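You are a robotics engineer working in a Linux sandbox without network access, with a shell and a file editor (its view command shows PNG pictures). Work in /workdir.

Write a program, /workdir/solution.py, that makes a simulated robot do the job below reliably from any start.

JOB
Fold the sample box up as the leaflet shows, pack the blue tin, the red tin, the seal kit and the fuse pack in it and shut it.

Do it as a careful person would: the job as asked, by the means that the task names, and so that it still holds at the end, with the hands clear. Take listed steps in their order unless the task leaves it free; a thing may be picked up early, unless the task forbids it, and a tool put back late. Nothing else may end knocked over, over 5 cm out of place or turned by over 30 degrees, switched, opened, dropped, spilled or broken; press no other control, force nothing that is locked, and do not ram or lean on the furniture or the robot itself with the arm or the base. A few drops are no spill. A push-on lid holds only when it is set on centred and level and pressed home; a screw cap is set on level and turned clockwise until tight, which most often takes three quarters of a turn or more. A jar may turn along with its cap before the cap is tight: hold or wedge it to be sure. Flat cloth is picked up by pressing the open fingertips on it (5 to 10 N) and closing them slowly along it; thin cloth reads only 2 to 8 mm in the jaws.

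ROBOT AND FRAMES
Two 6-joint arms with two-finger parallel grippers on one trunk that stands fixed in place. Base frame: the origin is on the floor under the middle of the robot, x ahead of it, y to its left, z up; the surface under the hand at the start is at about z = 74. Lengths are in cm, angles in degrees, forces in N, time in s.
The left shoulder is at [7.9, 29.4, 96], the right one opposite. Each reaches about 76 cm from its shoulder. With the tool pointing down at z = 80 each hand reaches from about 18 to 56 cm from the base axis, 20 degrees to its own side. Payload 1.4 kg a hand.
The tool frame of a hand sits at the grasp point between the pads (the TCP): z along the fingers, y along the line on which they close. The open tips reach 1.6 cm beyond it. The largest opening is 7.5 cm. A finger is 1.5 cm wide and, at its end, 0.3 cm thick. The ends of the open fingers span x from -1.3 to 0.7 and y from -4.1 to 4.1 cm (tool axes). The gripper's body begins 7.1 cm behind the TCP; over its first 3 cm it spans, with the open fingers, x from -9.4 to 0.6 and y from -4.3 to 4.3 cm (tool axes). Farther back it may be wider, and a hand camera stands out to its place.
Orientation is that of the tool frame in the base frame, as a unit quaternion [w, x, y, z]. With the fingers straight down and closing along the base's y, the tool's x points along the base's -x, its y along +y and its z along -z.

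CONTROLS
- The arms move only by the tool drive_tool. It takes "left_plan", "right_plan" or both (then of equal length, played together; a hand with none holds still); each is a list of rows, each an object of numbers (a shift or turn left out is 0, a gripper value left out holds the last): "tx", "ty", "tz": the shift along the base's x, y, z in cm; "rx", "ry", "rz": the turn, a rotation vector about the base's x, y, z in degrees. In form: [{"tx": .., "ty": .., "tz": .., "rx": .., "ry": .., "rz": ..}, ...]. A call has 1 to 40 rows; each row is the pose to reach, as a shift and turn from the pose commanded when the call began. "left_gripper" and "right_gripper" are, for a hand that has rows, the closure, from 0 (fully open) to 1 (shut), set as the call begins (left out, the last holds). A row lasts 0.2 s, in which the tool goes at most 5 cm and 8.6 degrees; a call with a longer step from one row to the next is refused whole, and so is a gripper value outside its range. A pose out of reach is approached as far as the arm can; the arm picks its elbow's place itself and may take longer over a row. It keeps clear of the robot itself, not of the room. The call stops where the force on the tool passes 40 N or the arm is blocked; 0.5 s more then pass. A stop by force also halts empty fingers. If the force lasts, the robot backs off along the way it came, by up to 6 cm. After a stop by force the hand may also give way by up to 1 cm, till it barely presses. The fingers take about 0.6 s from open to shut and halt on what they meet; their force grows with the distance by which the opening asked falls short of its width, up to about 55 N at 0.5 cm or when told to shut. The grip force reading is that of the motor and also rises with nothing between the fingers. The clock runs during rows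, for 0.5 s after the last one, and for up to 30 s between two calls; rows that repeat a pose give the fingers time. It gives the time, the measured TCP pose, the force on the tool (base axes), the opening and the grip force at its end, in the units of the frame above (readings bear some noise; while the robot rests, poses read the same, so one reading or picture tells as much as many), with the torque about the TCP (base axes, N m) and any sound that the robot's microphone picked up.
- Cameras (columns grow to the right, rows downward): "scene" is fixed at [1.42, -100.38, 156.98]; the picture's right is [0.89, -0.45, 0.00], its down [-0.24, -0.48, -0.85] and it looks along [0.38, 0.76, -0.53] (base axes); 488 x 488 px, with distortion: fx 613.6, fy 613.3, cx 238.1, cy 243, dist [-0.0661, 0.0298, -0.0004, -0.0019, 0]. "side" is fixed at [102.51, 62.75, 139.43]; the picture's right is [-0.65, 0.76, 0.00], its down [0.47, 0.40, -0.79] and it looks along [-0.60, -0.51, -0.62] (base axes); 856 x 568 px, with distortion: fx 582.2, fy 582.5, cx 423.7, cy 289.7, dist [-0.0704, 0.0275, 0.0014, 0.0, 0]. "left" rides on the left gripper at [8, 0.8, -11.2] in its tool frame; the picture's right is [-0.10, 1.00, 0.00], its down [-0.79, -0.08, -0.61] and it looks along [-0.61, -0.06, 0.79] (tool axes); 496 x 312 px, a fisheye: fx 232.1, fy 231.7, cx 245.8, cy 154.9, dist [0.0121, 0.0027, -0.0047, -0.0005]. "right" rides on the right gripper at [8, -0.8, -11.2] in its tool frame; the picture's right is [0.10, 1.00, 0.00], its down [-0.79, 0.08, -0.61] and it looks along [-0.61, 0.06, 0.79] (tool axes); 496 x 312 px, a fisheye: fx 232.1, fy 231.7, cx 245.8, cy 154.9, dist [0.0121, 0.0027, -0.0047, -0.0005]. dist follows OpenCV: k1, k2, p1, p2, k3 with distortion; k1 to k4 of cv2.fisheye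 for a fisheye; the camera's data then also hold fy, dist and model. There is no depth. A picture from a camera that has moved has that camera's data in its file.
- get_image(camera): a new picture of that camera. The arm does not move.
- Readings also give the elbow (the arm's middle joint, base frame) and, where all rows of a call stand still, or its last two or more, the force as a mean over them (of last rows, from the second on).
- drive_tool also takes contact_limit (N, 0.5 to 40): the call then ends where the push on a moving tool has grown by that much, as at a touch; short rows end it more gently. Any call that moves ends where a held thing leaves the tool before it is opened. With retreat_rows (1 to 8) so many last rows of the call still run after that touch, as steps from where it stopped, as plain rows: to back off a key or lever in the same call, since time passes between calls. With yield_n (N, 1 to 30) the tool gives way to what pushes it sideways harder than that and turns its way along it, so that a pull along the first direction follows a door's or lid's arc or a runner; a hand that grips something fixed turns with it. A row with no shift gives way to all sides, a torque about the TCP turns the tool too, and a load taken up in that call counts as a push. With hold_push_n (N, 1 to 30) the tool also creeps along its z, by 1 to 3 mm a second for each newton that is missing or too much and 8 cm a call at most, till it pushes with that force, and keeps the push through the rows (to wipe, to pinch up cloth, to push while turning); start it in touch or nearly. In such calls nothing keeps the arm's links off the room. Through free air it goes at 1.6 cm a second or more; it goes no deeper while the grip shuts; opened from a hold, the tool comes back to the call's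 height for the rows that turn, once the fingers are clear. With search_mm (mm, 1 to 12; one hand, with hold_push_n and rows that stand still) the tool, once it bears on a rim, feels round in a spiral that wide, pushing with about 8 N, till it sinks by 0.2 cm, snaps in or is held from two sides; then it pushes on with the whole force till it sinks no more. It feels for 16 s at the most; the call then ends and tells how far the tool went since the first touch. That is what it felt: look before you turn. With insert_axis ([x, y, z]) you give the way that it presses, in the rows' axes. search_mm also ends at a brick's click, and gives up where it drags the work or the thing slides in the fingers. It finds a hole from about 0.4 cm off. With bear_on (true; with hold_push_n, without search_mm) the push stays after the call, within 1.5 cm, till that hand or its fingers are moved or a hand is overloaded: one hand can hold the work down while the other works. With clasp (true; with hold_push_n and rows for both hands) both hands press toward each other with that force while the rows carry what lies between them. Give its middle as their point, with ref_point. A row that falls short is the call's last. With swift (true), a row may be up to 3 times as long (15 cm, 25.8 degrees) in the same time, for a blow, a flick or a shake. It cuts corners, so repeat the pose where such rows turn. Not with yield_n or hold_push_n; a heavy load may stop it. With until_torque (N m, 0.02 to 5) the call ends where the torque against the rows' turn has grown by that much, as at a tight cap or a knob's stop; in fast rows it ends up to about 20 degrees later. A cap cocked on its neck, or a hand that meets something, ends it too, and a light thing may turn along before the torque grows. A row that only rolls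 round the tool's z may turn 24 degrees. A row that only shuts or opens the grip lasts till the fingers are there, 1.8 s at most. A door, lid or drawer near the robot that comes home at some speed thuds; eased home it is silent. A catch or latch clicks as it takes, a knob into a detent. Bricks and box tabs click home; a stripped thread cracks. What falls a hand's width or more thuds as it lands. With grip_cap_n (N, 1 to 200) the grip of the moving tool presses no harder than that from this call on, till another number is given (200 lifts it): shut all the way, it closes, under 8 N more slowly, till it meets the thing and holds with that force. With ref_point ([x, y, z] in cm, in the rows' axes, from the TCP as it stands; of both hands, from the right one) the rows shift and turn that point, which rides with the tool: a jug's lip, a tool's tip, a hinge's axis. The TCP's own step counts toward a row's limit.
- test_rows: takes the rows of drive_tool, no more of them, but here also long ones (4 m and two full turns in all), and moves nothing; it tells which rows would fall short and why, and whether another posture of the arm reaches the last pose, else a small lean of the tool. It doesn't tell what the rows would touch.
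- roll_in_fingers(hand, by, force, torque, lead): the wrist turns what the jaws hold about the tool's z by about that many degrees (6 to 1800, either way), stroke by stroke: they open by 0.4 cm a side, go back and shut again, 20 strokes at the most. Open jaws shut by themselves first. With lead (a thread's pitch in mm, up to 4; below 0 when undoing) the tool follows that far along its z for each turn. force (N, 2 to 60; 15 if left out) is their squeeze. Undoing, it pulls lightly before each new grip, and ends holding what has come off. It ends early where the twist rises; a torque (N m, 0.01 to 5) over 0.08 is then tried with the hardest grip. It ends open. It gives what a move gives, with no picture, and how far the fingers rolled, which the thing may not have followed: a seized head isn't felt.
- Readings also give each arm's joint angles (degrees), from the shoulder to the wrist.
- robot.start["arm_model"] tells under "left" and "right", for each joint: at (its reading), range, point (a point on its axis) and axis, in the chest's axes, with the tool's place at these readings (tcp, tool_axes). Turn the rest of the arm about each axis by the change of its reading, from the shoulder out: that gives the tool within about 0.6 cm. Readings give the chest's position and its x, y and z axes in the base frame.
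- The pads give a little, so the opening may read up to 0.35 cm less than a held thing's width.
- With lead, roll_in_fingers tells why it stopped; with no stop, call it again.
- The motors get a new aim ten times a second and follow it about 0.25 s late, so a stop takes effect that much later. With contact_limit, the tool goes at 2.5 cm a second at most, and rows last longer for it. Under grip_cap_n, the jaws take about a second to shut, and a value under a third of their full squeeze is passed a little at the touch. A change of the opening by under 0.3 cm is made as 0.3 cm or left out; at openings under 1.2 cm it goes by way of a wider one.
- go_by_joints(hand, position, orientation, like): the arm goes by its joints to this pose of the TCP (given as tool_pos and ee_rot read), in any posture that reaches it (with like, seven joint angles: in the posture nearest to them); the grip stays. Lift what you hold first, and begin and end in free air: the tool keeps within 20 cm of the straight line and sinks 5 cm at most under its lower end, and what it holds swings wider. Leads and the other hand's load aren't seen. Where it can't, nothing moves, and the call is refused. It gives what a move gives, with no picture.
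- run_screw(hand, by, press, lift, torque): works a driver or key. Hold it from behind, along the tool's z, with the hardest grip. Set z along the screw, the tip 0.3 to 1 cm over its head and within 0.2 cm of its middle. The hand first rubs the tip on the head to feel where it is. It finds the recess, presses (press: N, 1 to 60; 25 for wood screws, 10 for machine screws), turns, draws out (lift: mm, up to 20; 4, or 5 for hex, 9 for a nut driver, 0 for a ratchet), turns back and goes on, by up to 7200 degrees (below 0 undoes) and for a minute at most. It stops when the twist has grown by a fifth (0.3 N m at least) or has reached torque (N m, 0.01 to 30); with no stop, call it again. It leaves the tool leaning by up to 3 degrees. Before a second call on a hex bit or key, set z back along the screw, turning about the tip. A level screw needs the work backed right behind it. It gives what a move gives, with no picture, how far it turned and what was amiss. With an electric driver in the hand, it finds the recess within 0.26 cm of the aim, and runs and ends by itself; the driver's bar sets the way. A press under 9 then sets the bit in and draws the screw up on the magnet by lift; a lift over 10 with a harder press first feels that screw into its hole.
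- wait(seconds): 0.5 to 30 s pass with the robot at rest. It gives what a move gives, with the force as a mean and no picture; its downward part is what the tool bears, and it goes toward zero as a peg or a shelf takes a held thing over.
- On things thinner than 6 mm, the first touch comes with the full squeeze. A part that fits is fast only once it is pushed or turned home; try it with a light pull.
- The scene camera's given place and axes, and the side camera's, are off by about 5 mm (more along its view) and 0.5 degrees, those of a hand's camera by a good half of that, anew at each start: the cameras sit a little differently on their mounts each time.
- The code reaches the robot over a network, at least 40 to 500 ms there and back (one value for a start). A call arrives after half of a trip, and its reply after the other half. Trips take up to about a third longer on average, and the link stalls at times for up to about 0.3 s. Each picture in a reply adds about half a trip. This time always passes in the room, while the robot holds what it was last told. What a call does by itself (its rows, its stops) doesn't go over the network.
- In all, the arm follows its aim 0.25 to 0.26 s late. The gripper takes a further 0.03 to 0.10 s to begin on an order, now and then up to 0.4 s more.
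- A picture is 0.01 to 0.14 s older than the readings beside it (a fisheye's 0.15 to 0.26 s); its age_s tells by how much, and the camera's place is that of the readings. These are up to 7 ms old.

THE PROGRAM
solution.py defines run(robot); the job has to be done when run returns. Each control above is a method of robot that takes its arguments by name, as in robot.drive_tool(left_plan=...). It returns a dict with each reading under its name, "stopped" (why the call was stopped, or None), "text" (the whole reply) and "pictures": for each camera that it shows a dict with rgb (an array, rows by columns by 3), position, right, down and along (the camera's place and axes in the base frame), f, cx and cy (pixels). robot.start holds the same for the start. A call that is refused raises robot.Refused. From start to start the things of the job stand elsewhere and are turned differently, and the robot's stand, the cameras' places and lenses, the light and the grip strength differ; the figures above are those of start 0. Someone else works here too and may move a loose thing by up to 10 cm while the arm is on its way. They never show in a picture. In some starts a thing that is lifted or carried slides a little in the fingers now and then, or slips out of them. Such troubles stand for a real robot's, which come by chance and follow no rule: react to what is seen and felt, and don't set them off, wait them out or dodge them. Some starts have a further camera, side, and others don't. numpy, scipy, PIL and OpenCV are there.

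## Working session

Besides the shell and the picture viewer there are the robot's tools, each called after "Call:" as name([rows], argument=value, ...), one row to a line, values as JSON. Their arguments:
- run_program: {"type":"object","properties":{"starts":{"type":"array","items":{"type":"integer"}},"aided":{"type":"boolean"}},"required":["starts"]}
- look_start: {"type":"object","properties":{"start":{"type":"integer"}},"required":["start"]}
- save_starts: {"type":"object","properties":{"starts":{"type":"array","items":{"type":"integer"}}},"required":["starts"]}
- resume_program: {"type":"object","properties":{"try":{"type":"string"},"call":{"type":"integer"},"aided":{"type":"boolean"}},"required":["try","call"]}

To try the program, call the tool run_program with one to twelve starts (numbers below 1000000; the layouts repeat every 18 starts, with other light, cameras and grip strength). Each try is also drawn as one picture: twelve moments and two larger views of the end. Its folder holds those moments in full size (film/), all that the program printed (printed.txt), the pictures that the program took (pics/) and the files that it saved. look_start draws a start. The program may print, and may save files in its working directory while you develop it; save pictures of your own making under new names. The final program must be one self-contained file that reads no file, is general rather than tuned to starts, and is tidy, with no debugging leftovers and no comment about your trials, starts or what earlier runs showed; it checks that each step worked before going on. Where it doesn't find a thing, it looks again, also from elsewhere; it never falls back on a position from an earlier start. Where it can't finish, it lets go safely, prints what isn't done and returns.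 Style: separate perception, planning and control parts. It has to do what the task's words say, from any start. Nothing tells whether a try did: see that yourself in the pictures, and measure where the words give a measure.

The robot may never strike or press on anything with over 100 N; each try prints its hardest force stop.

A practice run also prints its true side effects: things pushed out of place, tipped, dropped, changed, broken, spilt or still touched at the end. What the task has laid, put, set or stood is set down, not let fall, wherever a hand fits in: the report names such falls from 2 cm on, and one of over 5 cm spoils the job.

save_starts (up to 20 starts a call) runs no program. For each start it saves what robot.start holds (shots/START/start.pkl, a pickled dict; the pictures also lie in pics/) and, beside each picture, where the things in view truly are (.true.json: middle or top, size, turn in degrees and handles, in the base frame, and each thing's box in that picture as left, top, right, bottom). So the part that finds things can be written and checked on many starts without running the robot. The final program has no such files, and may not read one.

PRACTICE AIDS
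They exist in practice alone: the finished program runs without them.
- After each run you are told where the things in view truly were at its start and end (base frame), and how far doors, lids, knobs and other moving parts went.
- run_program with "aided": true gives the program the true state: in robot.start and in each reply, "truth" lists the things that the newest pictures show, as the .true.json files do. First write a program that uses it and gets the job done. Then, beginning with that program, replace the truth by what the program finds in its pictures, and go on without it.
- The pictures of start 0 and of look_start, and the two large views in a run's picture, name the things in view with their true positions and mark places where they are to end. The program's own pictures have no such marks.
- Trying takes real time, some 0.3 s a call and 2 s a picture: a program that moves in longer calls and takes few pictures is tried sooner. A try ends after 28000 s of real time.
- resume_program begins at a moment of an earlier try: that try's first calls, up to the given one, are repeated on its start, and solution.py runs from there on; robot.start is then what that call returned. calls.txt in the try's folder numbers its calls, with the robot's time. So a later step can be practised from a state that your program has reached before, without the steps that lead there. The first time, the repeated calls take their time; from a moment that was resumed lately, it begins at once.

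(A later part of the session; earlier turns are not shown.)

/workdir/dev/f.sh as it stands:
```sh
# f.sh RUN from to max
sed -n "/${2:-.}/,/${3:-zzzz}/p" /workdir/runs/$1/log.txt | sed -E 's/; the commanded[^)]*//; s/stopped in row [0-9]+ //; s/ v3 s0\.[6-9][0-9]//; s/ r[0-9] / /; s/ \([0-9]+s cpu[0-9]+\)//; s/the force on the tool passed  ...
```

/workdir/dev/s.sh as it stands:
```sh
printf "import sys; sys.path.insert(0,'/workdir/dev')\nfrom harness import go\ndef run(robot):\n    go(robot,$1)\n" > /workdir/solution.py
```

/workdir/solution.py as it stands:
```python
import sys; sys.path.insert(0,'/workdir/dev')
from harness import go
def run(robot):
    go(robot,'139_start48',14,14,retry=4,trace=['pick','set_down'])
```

```bash
cd /workdir; sh dev/f.sh 140_start48 . zzz 30 130; sh dev/f.sh 139_start41 "== ck3" "== ck5" 30 150 | tail -22; grep -h "^== ck" runs/139_start4[123]/log.txt | awk '{print $2,$4}' | tr '\n' ' '
```

```text
 pick blue tin None
 close True blue tin [72.5 -29.4] e[0.5 0.9] 0
 536 r [32.2 -27 1.3] d[0.3 -0.5 0.9] F[15 -1 -2] g7.49 back 27 lid 6 flap 56
 537 r [32 -27 0.6] d[0.1 -0.4 0.3] F[-5 1 0] g5.32 back 27 lid 6 flap 56
 538 r [28.7 -27.1 4.9] d[-0.3 0 -0.2] F[-13 2 2] g5.32 back 27 lid 6 flap 56
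 pick blue tin ('right', 195, 46, 5.32)
 542 r [11.2 -25.9 1.8] d[-0.2 -0.2 -0 ] F[1 0 -1] g5.32 back 27 lid 6 flap 56
 543 r [12 -25.9 0.9] d[0.7 -0.2 1 ] F[4 0 -4] g5.32 back 27 lid 6 flap 56
 544 r [11.7 -25.9 0.3] d[0.4 -0.2 0.4] F[1 0 -1] g6.54 back 27 lid 6 flap 56
 545 r [6.5 -26.8 5 ] d[0.1 -0.1 -0.2] F[-2 0 1] g6.54 back 27 lid 6 flap 56
 set blue tin [52 -30] e[1.4 0.6] 0
 close True blue tin [52.3 -30.5] e[1.1 1.1] 0
 550 r [11.7 -25.4 0.7] d[0.2 -0.1 0.4] F[-1 0 -2] g7.49 back 27 lid 6 flap 56
 551 r [11.5 -25.5 0.4] d[-0 -0.1 0 ] F[-1 0 0] g5.40 back 27 lid 6 flap 56
 552 r [11.2 -25.4 5.6] d[-0.4 -0.1 -0.7] F[3 -1 4] g5.40 back 27 lid 6 flap 56
 pick blue tin ('right', 74, 0, 5.4)
 558 r [3.4 -5.4 2.5] d[0.1 -0.3 0.3] F[3 2 -2] g5.40 back 27 lid 6 flap 56
 559 r [3.5 -5.3 0.6] d[0.2 -0.3 0.4] F[3 3 -2] g5.40 back 27 lid 6 flap 56
 560 r [3.6 -5.3 0.6] d[0.3 -0.2 0.3] F[-2 0 -1] g6.61 back 27 lid 6 flap 56
 561 r [3.3 -5.4 7.2] d[0 -0.4 -0.5] F[1 2 3] g6.61 back 27 lid 6 flap 56
 set blue tin [42.9 -8.7] e[1.2 0.1] 0
 close True blue tin [43.1 -8.9] e[1 0.3] 0
== ck15 n565 t804 pack the blue tin (39.3,-5.0,4) f90 t82 i97 back 27 lid 6 flap 56 fs 89 ffe 90 fbe 82 fw 91 ns 89 nfe 90 nbe 83 
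 look 101 v1 s0.83 e(-0.1,-0.3,0) at(41.3,1.8,-3)
 look 116 e(-0.0,-0.3,1) at(40.9,-3.3,-1) ns -1/0
 125 r [-10.9 -5.4 1.9] d[-0.3 -0.7 0.3] F[5 1 -26] g5.56 ns 13
 look 131 e(-0.1,-0.2,1) at(40.9,-3.3,-1) ns 11/13
 140 r [-10.5 -5.4 2.5] d[-0.7 -0.7 0.6] F[5 0 -25] g5.19 ns 69
 look 146 e(-0.2,-0.1,1) at(40.9,-3.3,-1) ns 35/37
 TEXT 155 209.5 ['(right hand): LEFT
 anchor 156 right 0.8s [0.1 0.1 -0 ] 
 anchor 157 left 0.9s [0 0 0] 
 161 r [-8.8 -5.7 1.2] d[-0.9 -1.2 0.5] F[1 1 -28] g1.09 ns 135
 look 167 e(-0.2,-0.0,1) at(41.6,-3.5,0) ns 76/77 nfe -4/-1 nbe -1/-1
 178 r [-5.8 -5.7 1.6] d[-0.9 -0.8 0.6] F[1 0 -27] g3.07 ns 149
 look 184 e(-0.1,-0.3,1) at(41.6,-3.5,0) ns 87/87 nfe -16/-15 nbe -15/-15
 195 r [-5.7 -5.5 1.4] d[-1 -0.8 0.5] F[1 0 -28] g2.71 ns 154
 look 201 e(-0.1,-0.3,1) at(41.6,-3.5,0) ns 90/91 nfe -28/-28 nbe -27/-28
== ck4 n201 t262 raise the near side (41.6,-3.5,0) ns 91 nfe -28 nbe -28
 look 232 e(-0.1,-0.1,0) at(34.7,-4.2,-4) fs 0/0
 241 r [11 -4.9 1.4] d[0.4 0.2 0.3] F[-4 -2 -24] g6.11 fs 23 ns 91
 look 248 e(0.0,-0.0,0) at(34.9,-4.2,-4) fs 8/8
 257 r [11 -4.7 1.9] d[1 0.5 0.5] F[-4 1 -24] g5.31 fs 42 ns 91
 look 263 e(-0.0,0.1,1) at(34.6,-4.1,-4) fs 20/19
 272 r [10.7 -5 2.1] d[1.1 0.2 0.5] F[-6 1 -25] g4.56 fs 62 ns 91
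ck1 t56 ck2 t68 ck3 t95 ck4 t262 ck5 t424 ck6 t485 ck7 t544 ck8 t571 ck9 t603 ck10 t621 ck11 t687 ck12 t728 ck13 t774 ck14 t816 ck15 t850 ck16 t880 ck17 t946 ck18 t1001 ck19 t1028 ck20 t1081 ck1 t63 ck2 t75 ck3 t123 ck4 t294 ck5 t485 ck6 t547 ck7 t606 ck8 t632 ck9 t665 ck10 t679 ck11 t746 ck12 t790 ck13 t838 ck14 t879 ck15 t910 ck16 t947 ck17 t985 ck18 t1028 ck19 t1055 ck20 t1109 ck1 t69 ck2 t84 ck3 t139 ck4 t284 ck5 t467 ck6 t556 ck7 t621 ck8 t652 ck9 t688 ck10 t704 ck11 t778 ck12 t823 ck13 t872 ck14 t917 ck15 t994 ck16 t1033 ck17 t1093 ck18 t1135 ck19 t1163 ck20 t1224 
```

```bash
cd /workdir; sh dev/s.sh "retry=4"
```

```text
(no output)
```

Call:
run_program(starts=[39,40,44,45,46,47,66,49,50,51,52,53], aided=true)

```text
start 39: the program ran to its end; ended at 1064 s after 676 calls; force stops 0; side effects: none; picture: runs/141_start39/film.png
truly, at the start (base frame, cm): sample box middle [31.2, 0.7, 74.1], turned -9.0 degrees; blue tin middle [50.9, -26.6, 74.9], turned -81.0 degrees; sample box inside top [31.2, 0.9, 74.3], turned -9.0 degrees; red tin middle [24.0, -24.6, 74.9], turned -21.0 degrees; seal kit middle [45.6, 41.1, 74.9], turned 118.0 degrees; fuse pack middle [32.9, 53.1, 74.9], turned 42.0 degrees; sample box front wall middle [29.4, -10.8, 74.1], turned to -0.0 degrees (shut 90.0, open 0.0); sample box wall top middle [28.9, -13.5, 74.1], turned to -0.0 degrees (shut 90.0, open 0.0); sample box inner wall middle [28.5, -16.2, 74.1], turned to 0.0 degrees (shut 90.0, open 0.0); sample box right front ear middle [41.3, -12.7, 74.1], turned to -0.0 degrees (shut 90.0, open 0.0); sample box right side middle [43.1, -1.1, 74.1], turned to 0.0 degrees (shut 90.0, open 0.0); sample box left front ear middle [17.4, -9.0, 74.1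], turned to -0.0 degrees (shut 90.0, open 0.0); sample box left side middle [19.2, 2.6, 74.1], turned to 0.0 degrees (shut 90.0, open 0.0); sample box back wall middle [33.0, 12.2, 74.1], turned to -0.0 degrees (shut 90.0, open 0.0); sample box right back ear middle [44.9, 10.3, 74.1], turned to 0.0 degrees (shut 90.0, open 0.0); sample box lid flap middle [36.3, 33.7, 74.1], turned to 0.0 degrees (shut 90.0, open 0.0)
truly, at the end (base frame, cm): sample box middle [38.3, -5.5, 74.1], turned 3.0 degrees; blue tin middle [42.7, -9.1, 75.2], turned 102.0 degrees; red tin middle [34.4, -9.5, 75.2], turned 163.0 degrees; fuse pack middle [34.0, -1.2, 75.2], turned -87.0 degrees; sample box wall top middle [38.7, -14.3, 79.1], turned to 81.9 degrees (shut 90.0, open 0.0); sample box front wall middle [38.8, -14.6, 76.6], turned to 89.5 degrees (shut 90.0, open 0.0); sample box inner wall middle [38.7, -13.9, 76.7], turned to 97.1 degrees (shut 90.0, open 0.0); sample box lid flap middle [38.7, -13.5, 76.4], turned to 85.1 degrees (shut 90.0, open 0.0); sample box left side middle [28.7, -6.0, 76.6], turned to 89.6 degrees (shut 90.0, open 0.0); sample box left lid wing middle [29.0, -5.5, 76.8], turned to 88.5 degrees (shut 90.0, open 0.0); sample box lid middle [38.3, -4.8, 78.7], turned to 94.6 degrees (shut 90.0, open 0.0); sample box back wall middle [37.9, 3.8, 76.6], turned to 87.6 degrees (shut 90.0, open 0.0); sample box left back ear middle [31.0, 3.0, 76.6], turned to 89.4 degrees (shut 90.0, open 0.0); sample box right back ear middle [44.8, 3.7, 76.6], turned to 89.4 degrees (shut 90.0, open 0.0); sample box right side middle [48.0, -5.0, 76.6], turned to 89.6 degrees (shut 90.0, open 0.0); sample box right lid wing middle [47.5, -4.6, 76.8], turned to 90.1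 degrees (shut 90.0, open 0.0)
truly, parts that move: sample box front wall turns from 90 (shut) to 0 (open) degrees: -0 at the start, -1.3 to 90.7 on the way, 89.5 at the end; sample box wall top turns from 90 (shut) to 0 (open) degrees: -0 at the start, -0.1 to 98.3 on the way, 81.9 at the end; sample box inner wall turns from 90 (shut) to 0 (open) degrees: 0 at the start, 0 to 105.2 on the way, 97.1 at the end; sample box right front ear turns from 90 (shut) to 0 (open) degrees: -0 at the start, -33.3 to 159.3 on the way, 89.6 at the end; sample box right side turns from 90 (shut) to 0 (open) degrees: 0 at the start, 0 to 148 on the way, 89.6 at the end; sample box left front ear turns from 90 (shut) to 0 (open) degrees: -0 at the start, -34.1 to 160.2 on the way, 89.6 at the end; sample box left side turns from 90 (shut) to 0 (open) degrees: 0 at the start, 0 to 148.2 on the way, 89.6 at the end; sample box back wall turns from 90 (shut) to 0 (open) degrees: -0 at the start, -2.6 to 90.5 on the way, 87.6 at the end

start 40: the program ran to its end; ended at 1048 s after 645 calls; force stops 0; side effects: none; picture: runs/141_start40/film.png
truly, at the start (base frame, cm): sample box middle [40.9, 2.1, 74.1], turned 169.0 degrees; blue tin middle [56.0, -26.7, 74.9], turned 159.0 degrees; sample box inside top [40.8, 2.0, 74.3], turned 169.0 degrees; red tin middle [28.3, -38.5, 74.9], turned 125.0 degrees; seal kit middle [50.0, 26.9, 74.9], turned 166.0 degrees; fuse pack middle [29.4, 35.8, 74.9], turned 44.0 degrees; sample box right lid wing middle [25.5, -18.3, 74.1], turned to 0.0 degrees (shut 90.0, open 0.0); sample box right back ear middle [26.8, -6.9, 74.1], turned to 0.0 degrees (shut 90.0, open 0.0); sample box back wall middle [38.6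, -9.3, 74.1], turned to -0.0 degrees (shut 90.0, open 0.0); sample box lid middle [36.5, -20.2, 74.1], turned to 0.0 degrees (shut 90.0, open 0.0); sample box right front ear middle [31.2, 16.0, 74.1], turned to -0.0 degrees (shut 90.0, open 0.0); sample box right side middle [29.0, 4.5, 74.1], turned to 0.0 degrees (shut 90.0, open 0.0); sample box front wall middle [43.1, 13.6, 74.1], turned to -0.0 degrees (shut 90.0, open 0.0); sample box wall top middle [43.6, 16.3, 74.1], turned to -0.0 degrees (shut 90.0, open 0.0); sample box lid flap middle [34.4, -30.6, 74.1], turned to 0.0 degrees (shut 90.0, open 0.0); sample box inner wall middle [44.2, 19.0, 74.1], turned to 0.0 degrees (shut 90.0, open 0.0)
truly, at the end (base frame, cm): sample box middle [38.5, 5.6, 74.1], turned 177.0 degrees; blue tin middle [42.7, -0.1, 75.2], turned -23.0 degrees; sample box inside top [38.5, 5.4, 74.3], turned 177.0 degrees; red tin middle [34.0, 0.5, 75.2], turned -72.0 degrees; seal kit middle [42.9, 8.1, 75.2], turned 88.0 degrees; fuse pack middle [34.4, 9.5, 75.2], turned -93.0 degrees; sample box wall top middle [38.9, 14.4, 79.1], turned to 82.5 degrees (shut 90.0, open 0.0); sample box front wall middle [38.9, 14.8, 76.6], turned to 89.5 degrees (shut 90.0, open 0.0); sample box inner wall middle [38.9, 14.1, 76.7], turned to 96.6 degrees (shut 90.0, open 0.0); sample box lid flap middle [38.8, 13.6, 76.4], turned to 85.1 degrees (shut 90.0, open 0.0); sample box right side middle [28.8, 6.0, 76.6], turned to 89.6 degrees (shut 90.0, open 0.0); sample box right lid wing middle [29.2, 5.6, 76.8], turned to 87.9 degrees (shut 90.0, open 0.0); sample box lid middle [38.4, 4.9, 78.7], turned to 94.6 degrees (shut 90.0, open 0.0); sample box right back ear middle [31.2, -2.9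, 76.6], turned to 89.7 degrees (shut 90.0, open 0.0); sample box back wall middle [38.0, -3.7, 76.6], turned to 87.6 degrees (shut 90.0, open 0.0); sample box left side middle [48.1, 5.1, 76.6], turned to 89.6 degrees (shut 90.0, open 0.0)
truly, parts that move: sample box right lid wing turns from 90 (shut) to 0 (open) degrees: 0 at the start, 0 to 150.5 on the way, 87.9 at the end; sample box right back ear turns from 90 (shut) to 0 (open) degrees: 0 at the start, -42.9 to 160.4 on the way, 89.7 at the end; sample box back wall turns from 90 (shut) to 0 (open) degrees: -0 at the start, -2.1 to 90.5 on the way, 87.6 at the end; sample box lid turns from 90 (shut) to 0 (open) degrees: 0 at the start, -1.4 to 94.6 on the way, 94.6 at the end; sample box right front ear turns from 90 (shut) to 0 (open) degrees: -0 at the start, -43 to 160.2 on the way, 89.6 at the end; sample box right side turns from 90 (shut) to 0 (open) degrees: 0 at the start, 0 to 150.3 on the way, 89.6 at the end; sample box front wall turns from 90 (shut) to 0 (open) degrees: -0 at the start, -1.8 to 90.6 on the way, 89.5 at the end; sample box wall top turns from 90 (shut) to 0 (open) degrees: -0 at the start, -0.1 to 98.5 on the way, 82.5 at the end

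start 44: the program ran to its end; ended at 1094 s after 672 calls; force stops 0; side effects: none; picture: runs/141_start44/film.png
truly, at the start (base frame, cm): sample box middle [36.0, -8.8, 74.1], turned -2.0 degrees; blue tin middle [41.6, -39.4, 74.9], turned -21.0 degrees; sample box inside top [36.0, -8.6, 74.3], turned -2.0 degrees; red tin middle [25.1, -39.5, 74.9], turned -125.0 degrees; seal kit middle [55.2, 25.8, 74.9], turned -145.0 degrees; fuse pack middle [23.4, 33.8, 74.9], turned 161.0 degrees; sample box lid middle [36.8, 13.9, 74.1], turned to 0.0 degrees (shut 90.0, open 0.0); sample box back wall middle [36.4, 2.8, 74.1], turned to -0.0 degrees (shut 90.0, open 0.0); sample box left lid wing middle [25.7, 14.6, 74.1], turned to 0.0 degrees (shut 90.0, open 0.0); sample box left back ear middle [24.3, 3.1, 74.1], turned to 0.0 degrees (shut 90.0, open 0.0); sample box lid flap middle [37.1, 24.5, 74.1], turned to 0.0 degrees (shut 90.0, open 0.0); sample box right lid wing middle [47.9, 13.9, 74.1], turned to 0.0 degrees (shut 90.0, open 0.0); sample box right back ear middle [48.5, 2.4, 74.1], turned to 0.0 degrees (shut 90.0, open 0.0); sample box left side middle [23.9, -8.4, 74.1], turned to 0.0 degrees (shut 90.0, open 0.0); sample box wall top middle [35.6, -23.2, 74.1], turned to -0.0 degrees (shut 90.0, open 0.0); sample box inner wall middle [35.5, -26.0, 74.1], turned to 0.0 degrees (shut 90.0, open 0.0)
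truly, at the end (base frame, cm): sample box middle [38.1, -5.5, 74.1], turned 3.0 degrees; sample box wall top middle [38.5, -14.3, 79.1], turned to 83.0 degrees (shut 90.0, open 0.0); sample box front wall middle [38.6, -14.7, 76.6], turned to 89.5 degrees (shut 90.0, open 0.0); sample box inner wall middle [38.5, -13.9, 76.7], turned to 96.1 degrees (shut 90.0, open 0.0); sample box lid flap middle [38.5, -13.5, 76.4], turned to 85.1 degrees (shut 90.0, open 0.0); sample box left side middle [28.4, -6.0, 76.6], turned to 89.6 degrees (shut 90.0, open 0.0); sample box left lid wing middle [28.8, -5.5, 76.8], turned to 87.9 degrees (shut 90.0, open 0.0); sample box lid middle [38.0, -4.8, 78.7], turned to 94.6 degrees (shut 90.0, open 0.0); sample box back wall middle [37.5, 3.8, 76.6], turned to 87.6 degrees (shut 90.0, open 0.0); sample box left back ear middle [30.7, 3.0, 76.6], turned to 89.6 degrees (shut 90.0, open 0.0); sample box right side middle [47.7, -5.0, 76.6], turned to 89.6 degrees (shut 90.0, open 0.0)
truly, parts that move: sample box lid turns from 90 (shut) to 0 (open) degrees: 0 at the start, -1.4 to 94.6 on the way, 94.6 at the end; sample box back wall turns from 90 (shut) to 0 (open) degrees: -0 at the start, -2.1 to 90.5 on the way, 87.6 at the end; sample box left lid wing turns from 90 (shut) to 0 (open) degrees: 0 at the start, 0 to 150.5 on the way, 87.9 at the end; sample box left back ear turns from 90 (shut) to 0 (open) degrees: 0 at the start, -48.6 to 161.6 on the way, 89.6 at the end; sample box lid flap turns from 90 (shut) to 0 (open) degrees: 0 at the start, -24.3 to 115.6 on the way, 85.1 at the end; sample box right lid wing turns from 90 (shut) to 0 (open) degrees: 0 at the start, 0 to 158.2 on the way, 90.8 at the end; sample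 box right back ear turns from 90 (shut) to 0 (open) degrees: 0 at the start, -40.1 to 158.2 on the way, 89.6 at the end; sample box left side turns from 90 (shut) to 0 (open) degrees: 0 at the start, 0 to 151.8 on the way, 89.6 at the end

start 45: the program ran to its end; ended at 1146 s after 659 calls; force stops 0; side effects: none; picture: runs/141_start45/film.png
truly, at the start (base frame, cm): sample box middle [32.8, 6.7, 74.1], turned -6.0 degrees; blue tin middle [58.6, -17.6, 74.9], turned 67.0 degrees; sample box inside top [32.8, 6.9, 74.3], turned -6.0 degrees; red tin middle [27.9, -31.3, 74.9], turned -172.0 degrees; seal kit middle [48.5, 44.2, 74.9], turned -37.0 degrees; fuse pack middle [27.2, 48.5, 74.9], turned -38.0 degrees; sample box left back ear middle [22.0, 19.6, 74.1], turned to 0.0 degrees (shut 90.0, open 0.0); sample box back wall middle [34.1, 18.3, 74.1], turned to -0.0 degrees (shut 90.0, open 0.0); sample box left side middle [20.7, 8.1, 74.1], turned to 0.0 degrees (shut 90.0, open 0.0); sample box left lid wing middle [24.3, 30.9, 74.1], turned to 0.0 degrees (shut 90.0, open 0.0); sample box lid middle [35.3, 29.3, 74.1], turned to 0.0 degrees (shut 90.0, open 0.0); sample box right back ear middle [46.1, 16.9, 74.1], turned to 0.0 degrees (shut 90.0, open 0.0); sample box right side middle [44.8, 5.4, 74.1], turned to 0.0 degrees (shut 90.0, open 0.0); sample box right lid wing middle [46.4, 28.4, 74.1], turned to 0.0 degrees (shut 90.0, open 0.0); sample box front wall middle [31.5, -4.8, 74.1], turned to -0.0 degrees (shut 90.0, open 0.0); sample box left front ear middle [19.4, -3.6, 74.1], turned to -0.0 degrees (shut 90.0, open 0.0)
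truly, at the end (base frame, cm): sample box middle [37.0, -5.0, 74.1], turned 3.0 degrees; blue tin middle [41.5, -8.5, 75.2], turned -112.0 degrees; sample box inside top [37.0, -4.8, 74.3], turned 3.0 degrees; red tin middle [33.0, -9.2, 75.2], turned 40.0 degrees; seal kit middle [41.2, -0.7, 75.2], turned -86.0 degrees; fuse pack middle [32.7, -0.8, 75.2], turned -88.0 degrees; sample box wall top middle [37.5, -13.8, 79.1], turned to 81.5 degrees (shut 90.0, open 0.0); sample box front wall middle [37.5, -14.1, 76.6], turned to 89.5 degrees (shut 90.0, open 0.0); sample box inner wall middle [37.5, -13.4, 76.7], turned to 97.6 degrees (shut 90.0, open 0.0); sample box lid flap middle [37.5, -13.0, 76.4], turned to 85.1 degrees (shut 90.0, open 0.0); sample box left side middle [27.4, -5.5, 76.6], turned to 89.6 degrees (shut 90.0, open 0.0); sample box left lid wing middle [27.8, -5.0, 76.8], turned to 88.6 degrees (shut 90.0, open 0.0); sample box lid middle [37.0, -4.3, 78.7], turned to 94.6 degrees (shut 90.0, open 0.0); sample box back wall middle [36.5, 4.3, 76.6], turned to 87.6 degrees (shut 90.0, open 0.0); sample box left back ear middle [29.6, 3.5, 76.6], turned to 89.6 degrees (shut 90.0, open 0.0); sample box right side middle [46.7, -4.4, 76.6], turned to 89.6 degrees (shut 90.0, open 0.0)
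truly, parts that move: sample box left back ear turns from 90 (shut) to 0 (open) degrees: 0 at the start, -36.3 to 160.3 on the way, 89.6 at the end; sample box back wall turns from 90 (shut) to 0 (open) degrees: -0 at the start, -3.3 to 90.5 on the way, 87.6 at the end; sample box left side turns from 90 (shut) to 0 (open) degrees: 0 at the start, 0 to 148.7 on the way, 89.6 at the end; sample box left lid wing turns from 90 (shut) to 0 (open) degrees: 0 at the start, 0 to 153.9 on the way, 88.6 at the end; sample box lid turns from 90 (shut) to 0 (open) degrees: 0 at the start, -1.4 to 94.6 on the way, 94.6 at the end; sample box right back ear turns from 90 (shut) to 0 (open) degrees: 0 at the start, -49.4 to 156.6 on the way, 89.6 at the end; sample box right side turns from 90 (shut) to 0 (open) degrees: 0 at the start, 0 to 152 on the way, 89.6 at the end; sample box right lid wing turns from 90 (shut) to 0 (open) degrees: 0 at the start, 0 to 157.7 on the way, 90.7 at the end

start 46: the program ran to its end; ended at 1062 s after 715 calls; force stops 0; side effects: none; picture: runs/141_start46/film.png
truly, at the start (base frame, cm): sample box middle [41.3, 8.3, 74.1], turned -13.0 degrees; blue tin middle [40.3, -35.4, 74.9], turned -154.0 degrees; sample box inside top [41.3, 8.4, 74.3], turned -13.0 degrees; red tin middle [51.5, -21.9, 74.9], turned 151.0 degrees; seal kit middle [36.4, 56.6, 74.9], turned 165.0 degrees; fuse pack middle [27.2, 46.9, 74.9], turned -54.0 degrees; sample box left back ear middle [32.1, 22.3, 74.1], turned to 0.0 degrees (shut 90.0, open 0.0); sample box left lid wing middle [35.7, 33.2, 74.1], turned to 0.0 degrees (shut 90.0, open 0.0); sample box left side middle [29.5, 11.0, 74.1], turned to 0.0 degrees (shut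 90.0, open 0.0); sample box back wall middle [43.9, 19.6, 74.1], turned to -0.0 degrees (shut 90.0, open 0.0); sample box left front ear middle [26.8, -0.4, 74.1], turned to -0.0 degrees (shut 90.0, open 0.0); sample box inner wall middle [37.4, -8.4, 74.1], turned to 0.0 degrees (shut 90.0, open 0.0); sample box wall top middle [38.0, -5.8, 74.1], turned to -0.0 degrees (shut 90.0, open 0.0); sample box lid middle [46.4, 30.4, 74.1], turned to 0.0 degrees (shut 90.0, open 0.0); sample box front wall middle [38.7, -3.1, 74.1], turned to -0.0 degrees (shut 90.0, open 0.0); sample box right back ear middle [55.7, 16.8, 74.1], turned to 0.0 degrees (shut 90.0, open 0.0)
truly, at the end (base frame, cm): sample box middle [38.6, -5.7, 74.1], turned 4.0 degrees; blue tin middle [43.1, -9.7, 75.2], turned 45.0 degrees; sample box wall top middle [39.1, -14.5, 79.1], turned to 80.9 degrees (shut 90.0, open 0.0); sample box front wall middle [39.2, -14.9, 76.6], turned to 89.5 degrees (shut 90.0, open 0.0); sample box lid flap middle [39.1, -13.8, 78.0], turned to 91.5 degrees (shut 90.0, open 0.0); sample box inner wall middle [39.1, -14.1, 76.7], turned to 98.2 degrees (shut 90.0, open 0.0); sample box left lid wing middle [29.4, -6.1, 77.6], turned to 88.5 degrees (shut 90.0, open 0.0); sample box left side middle [28.9, -6.3, 76.6], turned to 89.0 degrees (shut 90.0, open 0.0); sample box lid middle [38.6, -5.1, 79.5], turned to 87.8 degrees (shut 90.0, open 0.0); sample box right lid wing middle [47.8, -5.0, 77.6], turned to 89.5 degrees (shut 90.0, open 0.0); sample box back wall middle [38.0, 3.5, 76.6], turned to 89.1 degrees (shut 90.0, open 0.0); sample box right side middle [48.3, -5.1, 76.6], turned to 88.9 degrees (shut 90.0, open 0.0); sample box right back ear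 middle [45.0, 3.6, 76.6], turned to 89.5 degrees (shut 90.0, open 0.0)
truly, parts that move: sample box left back ear turns from 90 (shut) to 0 (open) degrees: 0 at the start, -54.2 to 160.4 on the way, 89.5 at the end; sample box left lid wing turns from 90 (shut) to 0 (open) degrees: 0 at the start, 0 to 154.1 on the way, 88.5 at the end; sample box left side turns from 90 (shut) to 0 (open) degrees: 0 at the start, 0 to 153.5 on the way, 89 at the end; sample box back wall turns from 90 (shut) to 0 (open) degrees: -0 at the start, -3.3 to 90.5 on the way, 89.1 at the end; sample box left front ear turns from 90 (shut) to 0 (open) degrees: -0 at the start, -54.2 to 160.8 on the way, 89.6 at the end; sample box inner wall turns from 90 (shut) to 0 (open) degrees: 0 at the start, 0 to 108.3 on the way, 98.2 at the end; sample box wall top turns from 90 (shut) to 0 (open) degrees: -0 at the start, -0.2 to 98.2 on the way, 80.9 at the end; sample box lid turns from 90 (shut) to 0 (open) degrees: 0 at the start, -1.4 to 87.8 on the way, 87.8 at the end

start 47: the program ran to its end; ended at 1080 s after 650 calls; force stops 0; side effects: none; picture: runs/141_start47/film.png
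truly, at the start (base frame, cm): sample box middle [47.6, -4.5, 74.1], turned 13.0 degrees; blue tin middle [52.3, -41.9, 74.9], turned 119.0 degrees; sample box inside top [47.6, -4.4, 74.3], turned 13.0 degrees; red tin middle [41.2, -42.6, 74.9], turned -177.0 degrees; seal kit middle [54.2, 40.7, 74.9], turned -106.0 degrees; fuse pack middle [39.3, 37.9, 74.9], turned -106.0 degrees; sample box left lid wing middle [31.8, 15.6, 74.1], turned to 0.0 degrees (shut 90.0, open 0.0); sample box left front ear middle [38.4, -18.6, 74.1], turned to -0.0 degrees (shut 90.0, open 0.0); sample box lid middle [42.7, 17.7, 74.1], turned to 0.0 degrees (shut 90.0, open 0.0); sample box left back ear middle [33.3, 4.1, 74.1], turned to 0.0 degrees (shut 90.0, open 0.0); sample box left side middle [35.8, -7.2, 74.1], turned to 0.0 degrees (shut 90.0, open 0.0); sample box lid flap middle [40.4, 28.1, 74.1], turned to 0.0 degrees (shut 90.0, open 0.0); sample box back wall middle [45.1, 6.8, 74.1], turned to -0.0 degrees (shut 90.0, open 0.0); sample box front wall middle [50.2, -15.9, 74.1], turned to -0.0 degrees (shut 90.0, open 0.0); sample box wall top middle [50.8, -18.6, 74.1], turned to -0.0 degrees (shut 90.0, open 0.0); sample box inner wall middle [51.4, -21.3, 74.1], turned to 0.0 degrees (shut 90.0, open 0.0)
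truly, at the end (base frame, cm): sample box middle [37.5, -5.8, 74.1], turned 3.0 degrees; blue tin middle [42.1, -9.7, 75.2], turned -59.0 degrees; sample box inside top [37.5, -5.6, 74.3], turned 3.0 degrees; red tin middle [33.6, -10.0, 75.2], turned 35.0 degrees; seal kit middle [41.8, -1.2, 75.2], turned 93.0 degrees; fuse pack middle [33.1, -1.4, 75.2], turned 93.0 degrees; sample box wall top middle [38.0, -14.6, 79.1], turned to 81.3 degrees (shut 90.0, open 0.0); sample box front wall middle [38.0, -14.9, 76.6], turned to 89.5 degrees (shut 90.0, open 0.0); sample box inner wall middle [37.9, -14.2, 76.7], turned to 97.8 degrees (shut 90.0, open 0.0); sample box lid flap middle [37.9, -13.8, 76.4], turned to 85.1 degrees (shut 90.0, open 0.0); sample box left side middle [27.9, -6.2, 76.6], turned to 89.6 degrees (shut 90.0, open 0.0); sample box left lid wing middle [28.3, -5.8, 76.8], turned to 87.9 degrees (shut 90.0, open 0.0); sample box lid middle [37.5, -5.1, 78.7], turned to 94.6 degrees (shut 90.0, open 0.0); sample box back wall middle [37.1, 3.5, 76.6], turned to 87.6 degrees (shut 90.0, open 0.0); sample box left back ear middle [30.2, 2.7, 76.6], turned to 89.6 degrees (shut 90.0, open 0.0); sample box right back ear middle [44.0, 3.4, 76.6], turned to 89.7 degrees (shut 90.0, open 0.0)
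truly, parts that move: sample box left lid wing turns from 90 (shut) to 0 (open) degrees: 0 at the start, 0 to 151.9 on the way, 87.9 at the end; sample box left front ear turns from 90 (shut) to 0 (open) degrees: -0 at the start, -42.3 to 160 on the way, 89.6 at the end; sample box lid turns from 90 (shut) to 0 (open) degrees: 0 at the start, -1.2 to 94.6 on the way, 94.6 at the end; sample box left back ear turns from 90 (shut) to 0 (open) degrees: 0 at the start, -42.3 to 160.6 on the way, 89.6 at the end; sample box left side turns from 90 (shut) to 0 (open) degrees: 0 at the start, 0 to 150.1 on the way, 89.6 at the end; sample box lid flap turns from 90 (shut) to 0 (open) degrees: 0 at the start, -24.6 to 114.6 on the way, 85.1 at the end; sample box back wall turns from 90 (shut) to 0 (open) degrees: -0 at the start, -2.4 to 90.5 on the way, 87.6 at the end; sample box front wall turns from 90 (shut) to 0 (open) degrees: -0 at the start, -1.7 to 90.6 on the way, 89.5 at the end

start 66: the program ran to its end; ended at 1242 s after 681 calls; force stops 0; side effects: none; picture: runs/141_start66/film.png
truly, at the start (base frame, cm): sample box middle [45.6, -13.4, 74.1], turned 23.0 degrees; blue tin middle [73.0, -28.5, 74.9], turned 109.0 degrees; sample box inside top [45.5, -13.3, 74.3], turned 23.0 degrees; red tin middle [39.8, -39.3, 74.9], turned -60.0 degrees; seal kit middle [51.8, 20.1, 74.9], turned -116.0 degrees; fuse pack middle [53.0, 39.2, 74.9], turned 139.0 degrees; sample box left side middle [34.4, -18.2, 74.1], turned to 0.0 degrees (shut 90.0, open 0.0); sample box left front ear middle [39.0, -29.0, 74.1], turned to -0.0 degrees (shut 90.0, open 0.0); sample box front wall middle [50.1, -24.2, 74.1], turned to -0.0 degrees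 (shut 90.0, open 0.0); sample box wall top middle [51.2, -26.7, 74.1], turned to -0.0 degrees (shut 90.0, open 0.0); sample box left back ear middle [30.0, -7.5, 74.1], turned to 0.0 degrees (shut 90.0, open 0.0); sample box inner wall middle [52.3, -29.3, 74.1], turned to 0.0 degrees (shut 90.0, open 0.0); sample box back wall middle [41.1, -2.7, 74.1], turned to -0.0 degrees (shut 90.0, open 0.0); sample box right side middle [56.8, -8.7, 74.1], turned to 0.0 degrees (shut 90.0, open 0.0); sample box right front ear middle [61.3, -19.6, 74.1], turned to -0.0 degrees (shut 90.0, open 0.0); sample box left lid wing middle [26.4, 3.5, 74.1], turned to 0.0 degrees (shut 90.0, open 0.0)
truly, at the end (base frame, cm): sample box middle [39.1, -5.4, 74.1], turned 4.0 degrees; blue tin middle [43.7, -9.5, 75.2], turned -54.0 degrees; sample box inside top [39.0, -5.2, 74.3], turned 4.0 degrees; red tin middle [35.3, -10.2, 75.2], turned 153.0 degrees; seal kit middle [43.3, -0.9, 75.2], turned 93.0 degrees; fuse pack middle [34.5, -1.3, 75.2], turned 94.0 degrees; sample box wall top middle [39.6, -14.2, 79.1], turned to 83.9 degrees (shut 90.0, open 0.0); sample box front wall middle [39.7, -14.6, 76.6], turned to 89.4 degrees (shut 90.0, open 0.0); sample box inner wall middle [39.6, -13.8, 76.7], turned to 95.2 degrees (shut 90.0, open 0.0); sample box lid flap middle [39.6, -13.4, 76.4], turned to 85.1 degrees (shut 90.0, open 0.0); sample box left side middle [29.4, -6.0, 76.6], turned to 89.6 degrees (shut 90.0, open 0.0); sample box left lid wing middle [29.8, -5.6, 76.8], turned to 87.9 degrees (shut 90.0, open 0.0); sample box lid middle [39.0, -4.7, 78.7], turned to 94.6 degrees (shut 90.0, open 0.0); sample box left back ear middle [31.6, 3.0, 76.6], turned to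 89.7 degrees (shut 90.0, open 0.0); sample box back wall middle [38.4, 3.9, 76.6], turned to 87.6 degrees (shut 90.0, open 0.0); sample box right side middle [48.7, -4.7, 76.6], turned to 89.6 degrees (shut 90.0, open 0.0)
truly, parts that move: sample box left side turns from 90 (shut) to 0 (open) degrees: 0 at the start, 0 to 151.3 on the way, 89.6 at the end; sample box left front ear turns from 90 (shut) to 0 (open) degrees: -0 at the start, -46.7 to 160.5 on the way, 89.6 at the end; sample box front wall turns from 90 (shut) to 0 (open) degrees: -0 at the start, -2.1 to 90.6 on the way, 89.4 at the end; sample box wall top turns from 90 (shut) to 0 (open) degrees: -0 at the start, -0.1 to 98.6 on the way, 83.9 at the end; sample box left back ear turns from 90 (shut) to 0 (open) degrees: 0 at the start, -46.7 to 160.5 on the way, 89.7 at the end; sample box inner wall turns from 90 (shut) to 0 (open) degrees: 0 at the start, 0 to 105 on the way, 95.2 at the end; sample box back wall turns from 90 (shut) to 0 (open) degrees: -0 at the start, -1.8 to 90.5 on the way, 87.6 at the end; sample box right side turns from 90 (shut) to 0 (open) degrees: 0 at the start, 0 to 149 on the way, 89.6 at the end

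start 49: the program ran to its end; ended at 1049 s after 713 calls; force stops 0; side effects: none; picture: runs/141_start49/film.png
truly, at the start (base frame, cm): sample box middle [35.5, -8.9, 74.1], turned 19.0 degrees; blue tin middle [61.9, -35.6, 74.9], turned 8.0 degrees; sample box inside top [35.5, -8.7, 74.3], turned 19.0 degrees; red tin middle [31.3, -37.2, 74.9], turned -173.0 degrees; seal kit middle [32.2, 37.8, 74.9], turned -4.0 degrees; fuse pack middle [43.1, 34.1, 74.9], turned 106.0 degrees; sample box inner wall middle [41.1, -25.1, 74.1], turned to 0.0 degrees (shut 90.0, open 0.0); sample box wall top middle [40.2, -22.5, 74.1], turned to -0.0 degrees (shut 90.0, open 0.0); sample box front wall middle [39.3, -19.9, 74.1], turned to -0.0 degrees (shut 90.0, open 0.0); sample box left front ear middle [27.9, -24.0, 74.1], turned to -0.0 degrees (shut 90.0, open 0.0); sample box lid middle [28.1, 12.6, 74.1], turned to 0.0 degrees (shut 90.0, open 0.0); sample box right lid wing middle [38.5, 16.5, 74.1], turned to 0.0 degrees (shut 90.0, open 0.0); sample box right front ear middle [50.8, -16.0, 74.1], turned to -0.0 degrees (shut 90.0, open 0.0); sample box back wall middle [31.7, 2.1, 74.1], turned to -0.0 degrees (shut 90.0, open 0.0); sample box right back ear middle [43.2, 6.0, 74.1], turned to 0.0 degrees (shut 90.0, open 0.0); sample box lid flap middle [24.6, 22.6, 74.1], turned to 0.0 degrees (shut 90.0, open 0.0)
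truly, at the end (base frame, cm): sample box middle [38.8, -5.3, 74.1], turned 2.0 degrees; blue tin middle [43.2, -9.0, 75.2], turned -155.0 degrees; sample box inside top [38.8, -5.1, 74.3], turned 2.0 degrees; red tin middle [34.8, -9.5, 75.2], turned 24.0 degrees; seal kit middle [43.4, -0.9, 75.2], turned -88.0 degrees; fuse pack middle [34.8, -0.5, 75.2], turned -88.0 degrees; sample box wall top middle [39.1, -14.2, 79.1], turned to 81.1 degrees (shut 90.0, open 0.0); sample box front wall middle [39.1, -14.5, 76.6], turned to 89.5 degrees (shut 90.0, open 0.0); sample box inner wall middle [39.1, -13.8, 76.7], turned to 97.9 degrees (shut 90.0, open 0.0); sample box lid flap middle [39.1, -13.3, 76.4], turned to 85.1 degrees (shut 90.0, open 0.0); sample box left side middle [29.2, -5.6, 76.6], turned to 89.6 degrees (shut 90.0, open 0.0); sample box left lid wing middle [29.6, -5.2, 76.8], turned to 87.9 degrees (shut 90.0, open 0.0); sample box lid middle [38.8, -4.6, 78.7], turned to 94.6 degrees (shut 90.0, open 0.0); sample box back wall middle [38.5, 4.0, 76.6], turned to 87.6 degrees (shut 90.0, open 0.0); sample box left back ear middle [31.6, 3.3, 76.6], turned to 89.6 degrees (shut 90.0, open 0.0); sample box right back ear middle [45.5, 3.8, 76.6], turned to 89.6 degrees (shut 90.0, open 0.0)
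truly, parts that move: sample box inner wall turns from 90 (shut) to 0 (open) degrees: 0 at the start, 0 to 109.1 on the way, 97.9 at the end; sample box wall top turns from 90 (shut) to 0 (open) degrees: -0 at the start, -0.2 to 98.3 on the way, 81.1 at the end; sample box front wall turns from 90 (shut) to 0 (open) degrees: -0 at the start, -1.5 to 90.7 on the way, 89.5 at the end; sample box left front ear turns from 90 (shut) to 0 (open) degrees: -0 at the start, -50.6 to 160.9 on the way, 89.6 at the end; sample box lid turns from 90 (shut) to 0 (open) degrees: 0 at the start, -1 to 94.6 on the way, 94.6 at the end; sample box right lid wing turns from 90 (shut) to 0 (open) degrees: 0 at the start, 0 to 158.1 on the way, 90.2 at the end; sample box right front ear turns from 90 (shut) to 0 (open) degrees: -0 at the start, -33.4 to 155.4 on the way, 89.6 at the end; sample box back wall turns from 90 (shut) to 0 (open) degrees: -0 at the start, -1.4 to 90.5 on the way, 87.6 at the end

start 50: the program ran to its end; ended at 1214 s after 641 calls; force stops 0; side effects: none; picture: runs/141_start50/film.png
truly, at the start (base frame, cm): sample box middle [33.7, -14.0, 74.1], turned 28.0 degrees; blue tin middle [31.3, -45.6, 74.9], turned 106.0 degrees; sample box inside top [33.6, -13.8, 74.3], turned 28.0 degrees; red tin middle [51.8, -43.9, 74.9], turned -51.0 degrees; seal kit middle [47.9, 15.3, 74.9], turned 115.0 degrees; fuse pack middle [52.2, 35.7, 74.9], turned -70.0 degrees; sample box lid middle [23.2, 6.2, 74.1], turned to 0.0 degrees (shut 90.0, open 0.0); sample box left front ear middle [28.4, -30.0, 74.1], turned to -0.0 degrees (shut 90.0, open 0.0); sample box back wall middle [28.3, -3.6, 74.1], turned to -0.0 degrees (shut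 90.0, open 0.0); sample box front wall middle [39.0, -24.3, 74.1], turned to -0.0 degrees (shut 90.0, open 0.0); sample box left side middle [22.9, -19.6, 74.1], turned to 0.0 degrees (shut 90.0, open 0.0); sample box right lid wing middle [32.9, 11.6, 74.1], turned to 0.0 degrees (shut 90.0, open 0.0); sample box wall top middle [40.3, -26.7, 74.1], turned to -0.0 degrees (shut 90.0, open 0.0); sample box right back ear middle [39.0, 1.9, 74.1], turned to 0.0 degrees (shut 90.0, open 0.0); sample box inner wall middle [41.6, -29.2, 74.1], turned to 0.0 degrees (shut 90.0, open 0.0); sample box left lid wing middle [13.1, 1.3, 74.1], turned to 0.0 degrees (shut 90.0, open 0.0)
truly, at the end (base frame, cm): sample box middle [37.6, -5.7, 74.1], turned 2.0 degrees; blue tin middle [42.0, -9.6, 75.2], turned -42.0 degrees; sample box inside top [37.6, -5.5, 74.3], turned 2.0 degrees; red tin middle [33.5, -9.5, 75.2], turned 162.0 degrees; seal kit middle [42.0, -1.3, 75.2], turned 93.0 degrees; fuse pack middle [33.3, -1.4, 75.2], turned 93.0 degrees; sample box wall top middle [37.9, -14.5, 79.1], turned to 83.6 degrees (shut 90.0, open 0.0); sample box front wall middle [38.0, -14.8, 76.6], turned to 89.5 degrees (shut 90.0, open 0.0); sample box inner wall middle [37.9, -14.1, 76.7], turned to 95.5 degrees (shut 90.0, open 0.0); sample box lid flap middle [37.9, -13.7, 76.4], turned to 85.1 degrees (shut 90.0, open 0.0); sample box left side middle [27.9, -6.0, 76.6], turned to 89.6 degrees (shut 90.0, open 0.0); sample box left lid wing middle [28.3, -5.6, 76.8], turned to 87.9 degrees (shut 90.0, open 0.0); sample box lid middle [37.6, -5.0, 78.7], turned to 94.6 degrees (shut 90.0, open 0.0); sample box back wall middle [37.2, 3.6, 76.6], turned to 87.6 degrees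 (shut 90.0, open 0.0); sample box left back ear middle [30.3, 2.9, 76.6], turned to 89.6 degrees (shut 90.0, open 0.0); sample box right back ear middle [44.1, 3.4, 76.6], turned to 89.6 degrees (shut 90.0, open 0.0)
truly, parts that move: sample box lid turns from 90 (shut) to 0 (open) degrees: 0 at the start, -1 to 94.6 on the way, 94.6 at the end; sample box left front ear turns from 90 (shut) to 0 (open) degrees: -0 at the start, -29.6 to 160.4 on the way, 89.6 at the end; sample box back wall turns from 90 (shut) to 0 (open) degrees: -0 at the start, -2.2 to 90.5 on the way, 87.6 at the end; sample box front wall turns from 90 (shut) to 0 (open) degrees: -0 at the start, -1.8 to 90.6 on the way, 89.5 at the end; sample box left side turns from 90 (shut) to 0 (open) degrees: 0 at the start, 0 to 147.2 on the way, 89.6 at the end; sample box right lid wing turns from 90 (shut) to 0 (open) degrees: 0 at the start, 0 to 158 on the way, 90.8 at the end; sample box wall top turns from 90 (shut) to 0 (open) degrees: -0 at the start, -0.2 to 98.3 on the way, 83.6 at the end; sample box right back ear turns from 90 (shut) to 0 (open) degrees: 0 at the start, -34.8 to 157.2 on the way, 89.6 at the end

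start 51: the program ran to its end; ended at 1196 s after 669 calls; force stops 1, the hardest at 40 N; side effects: none; picture: runs/141_start51/film.png
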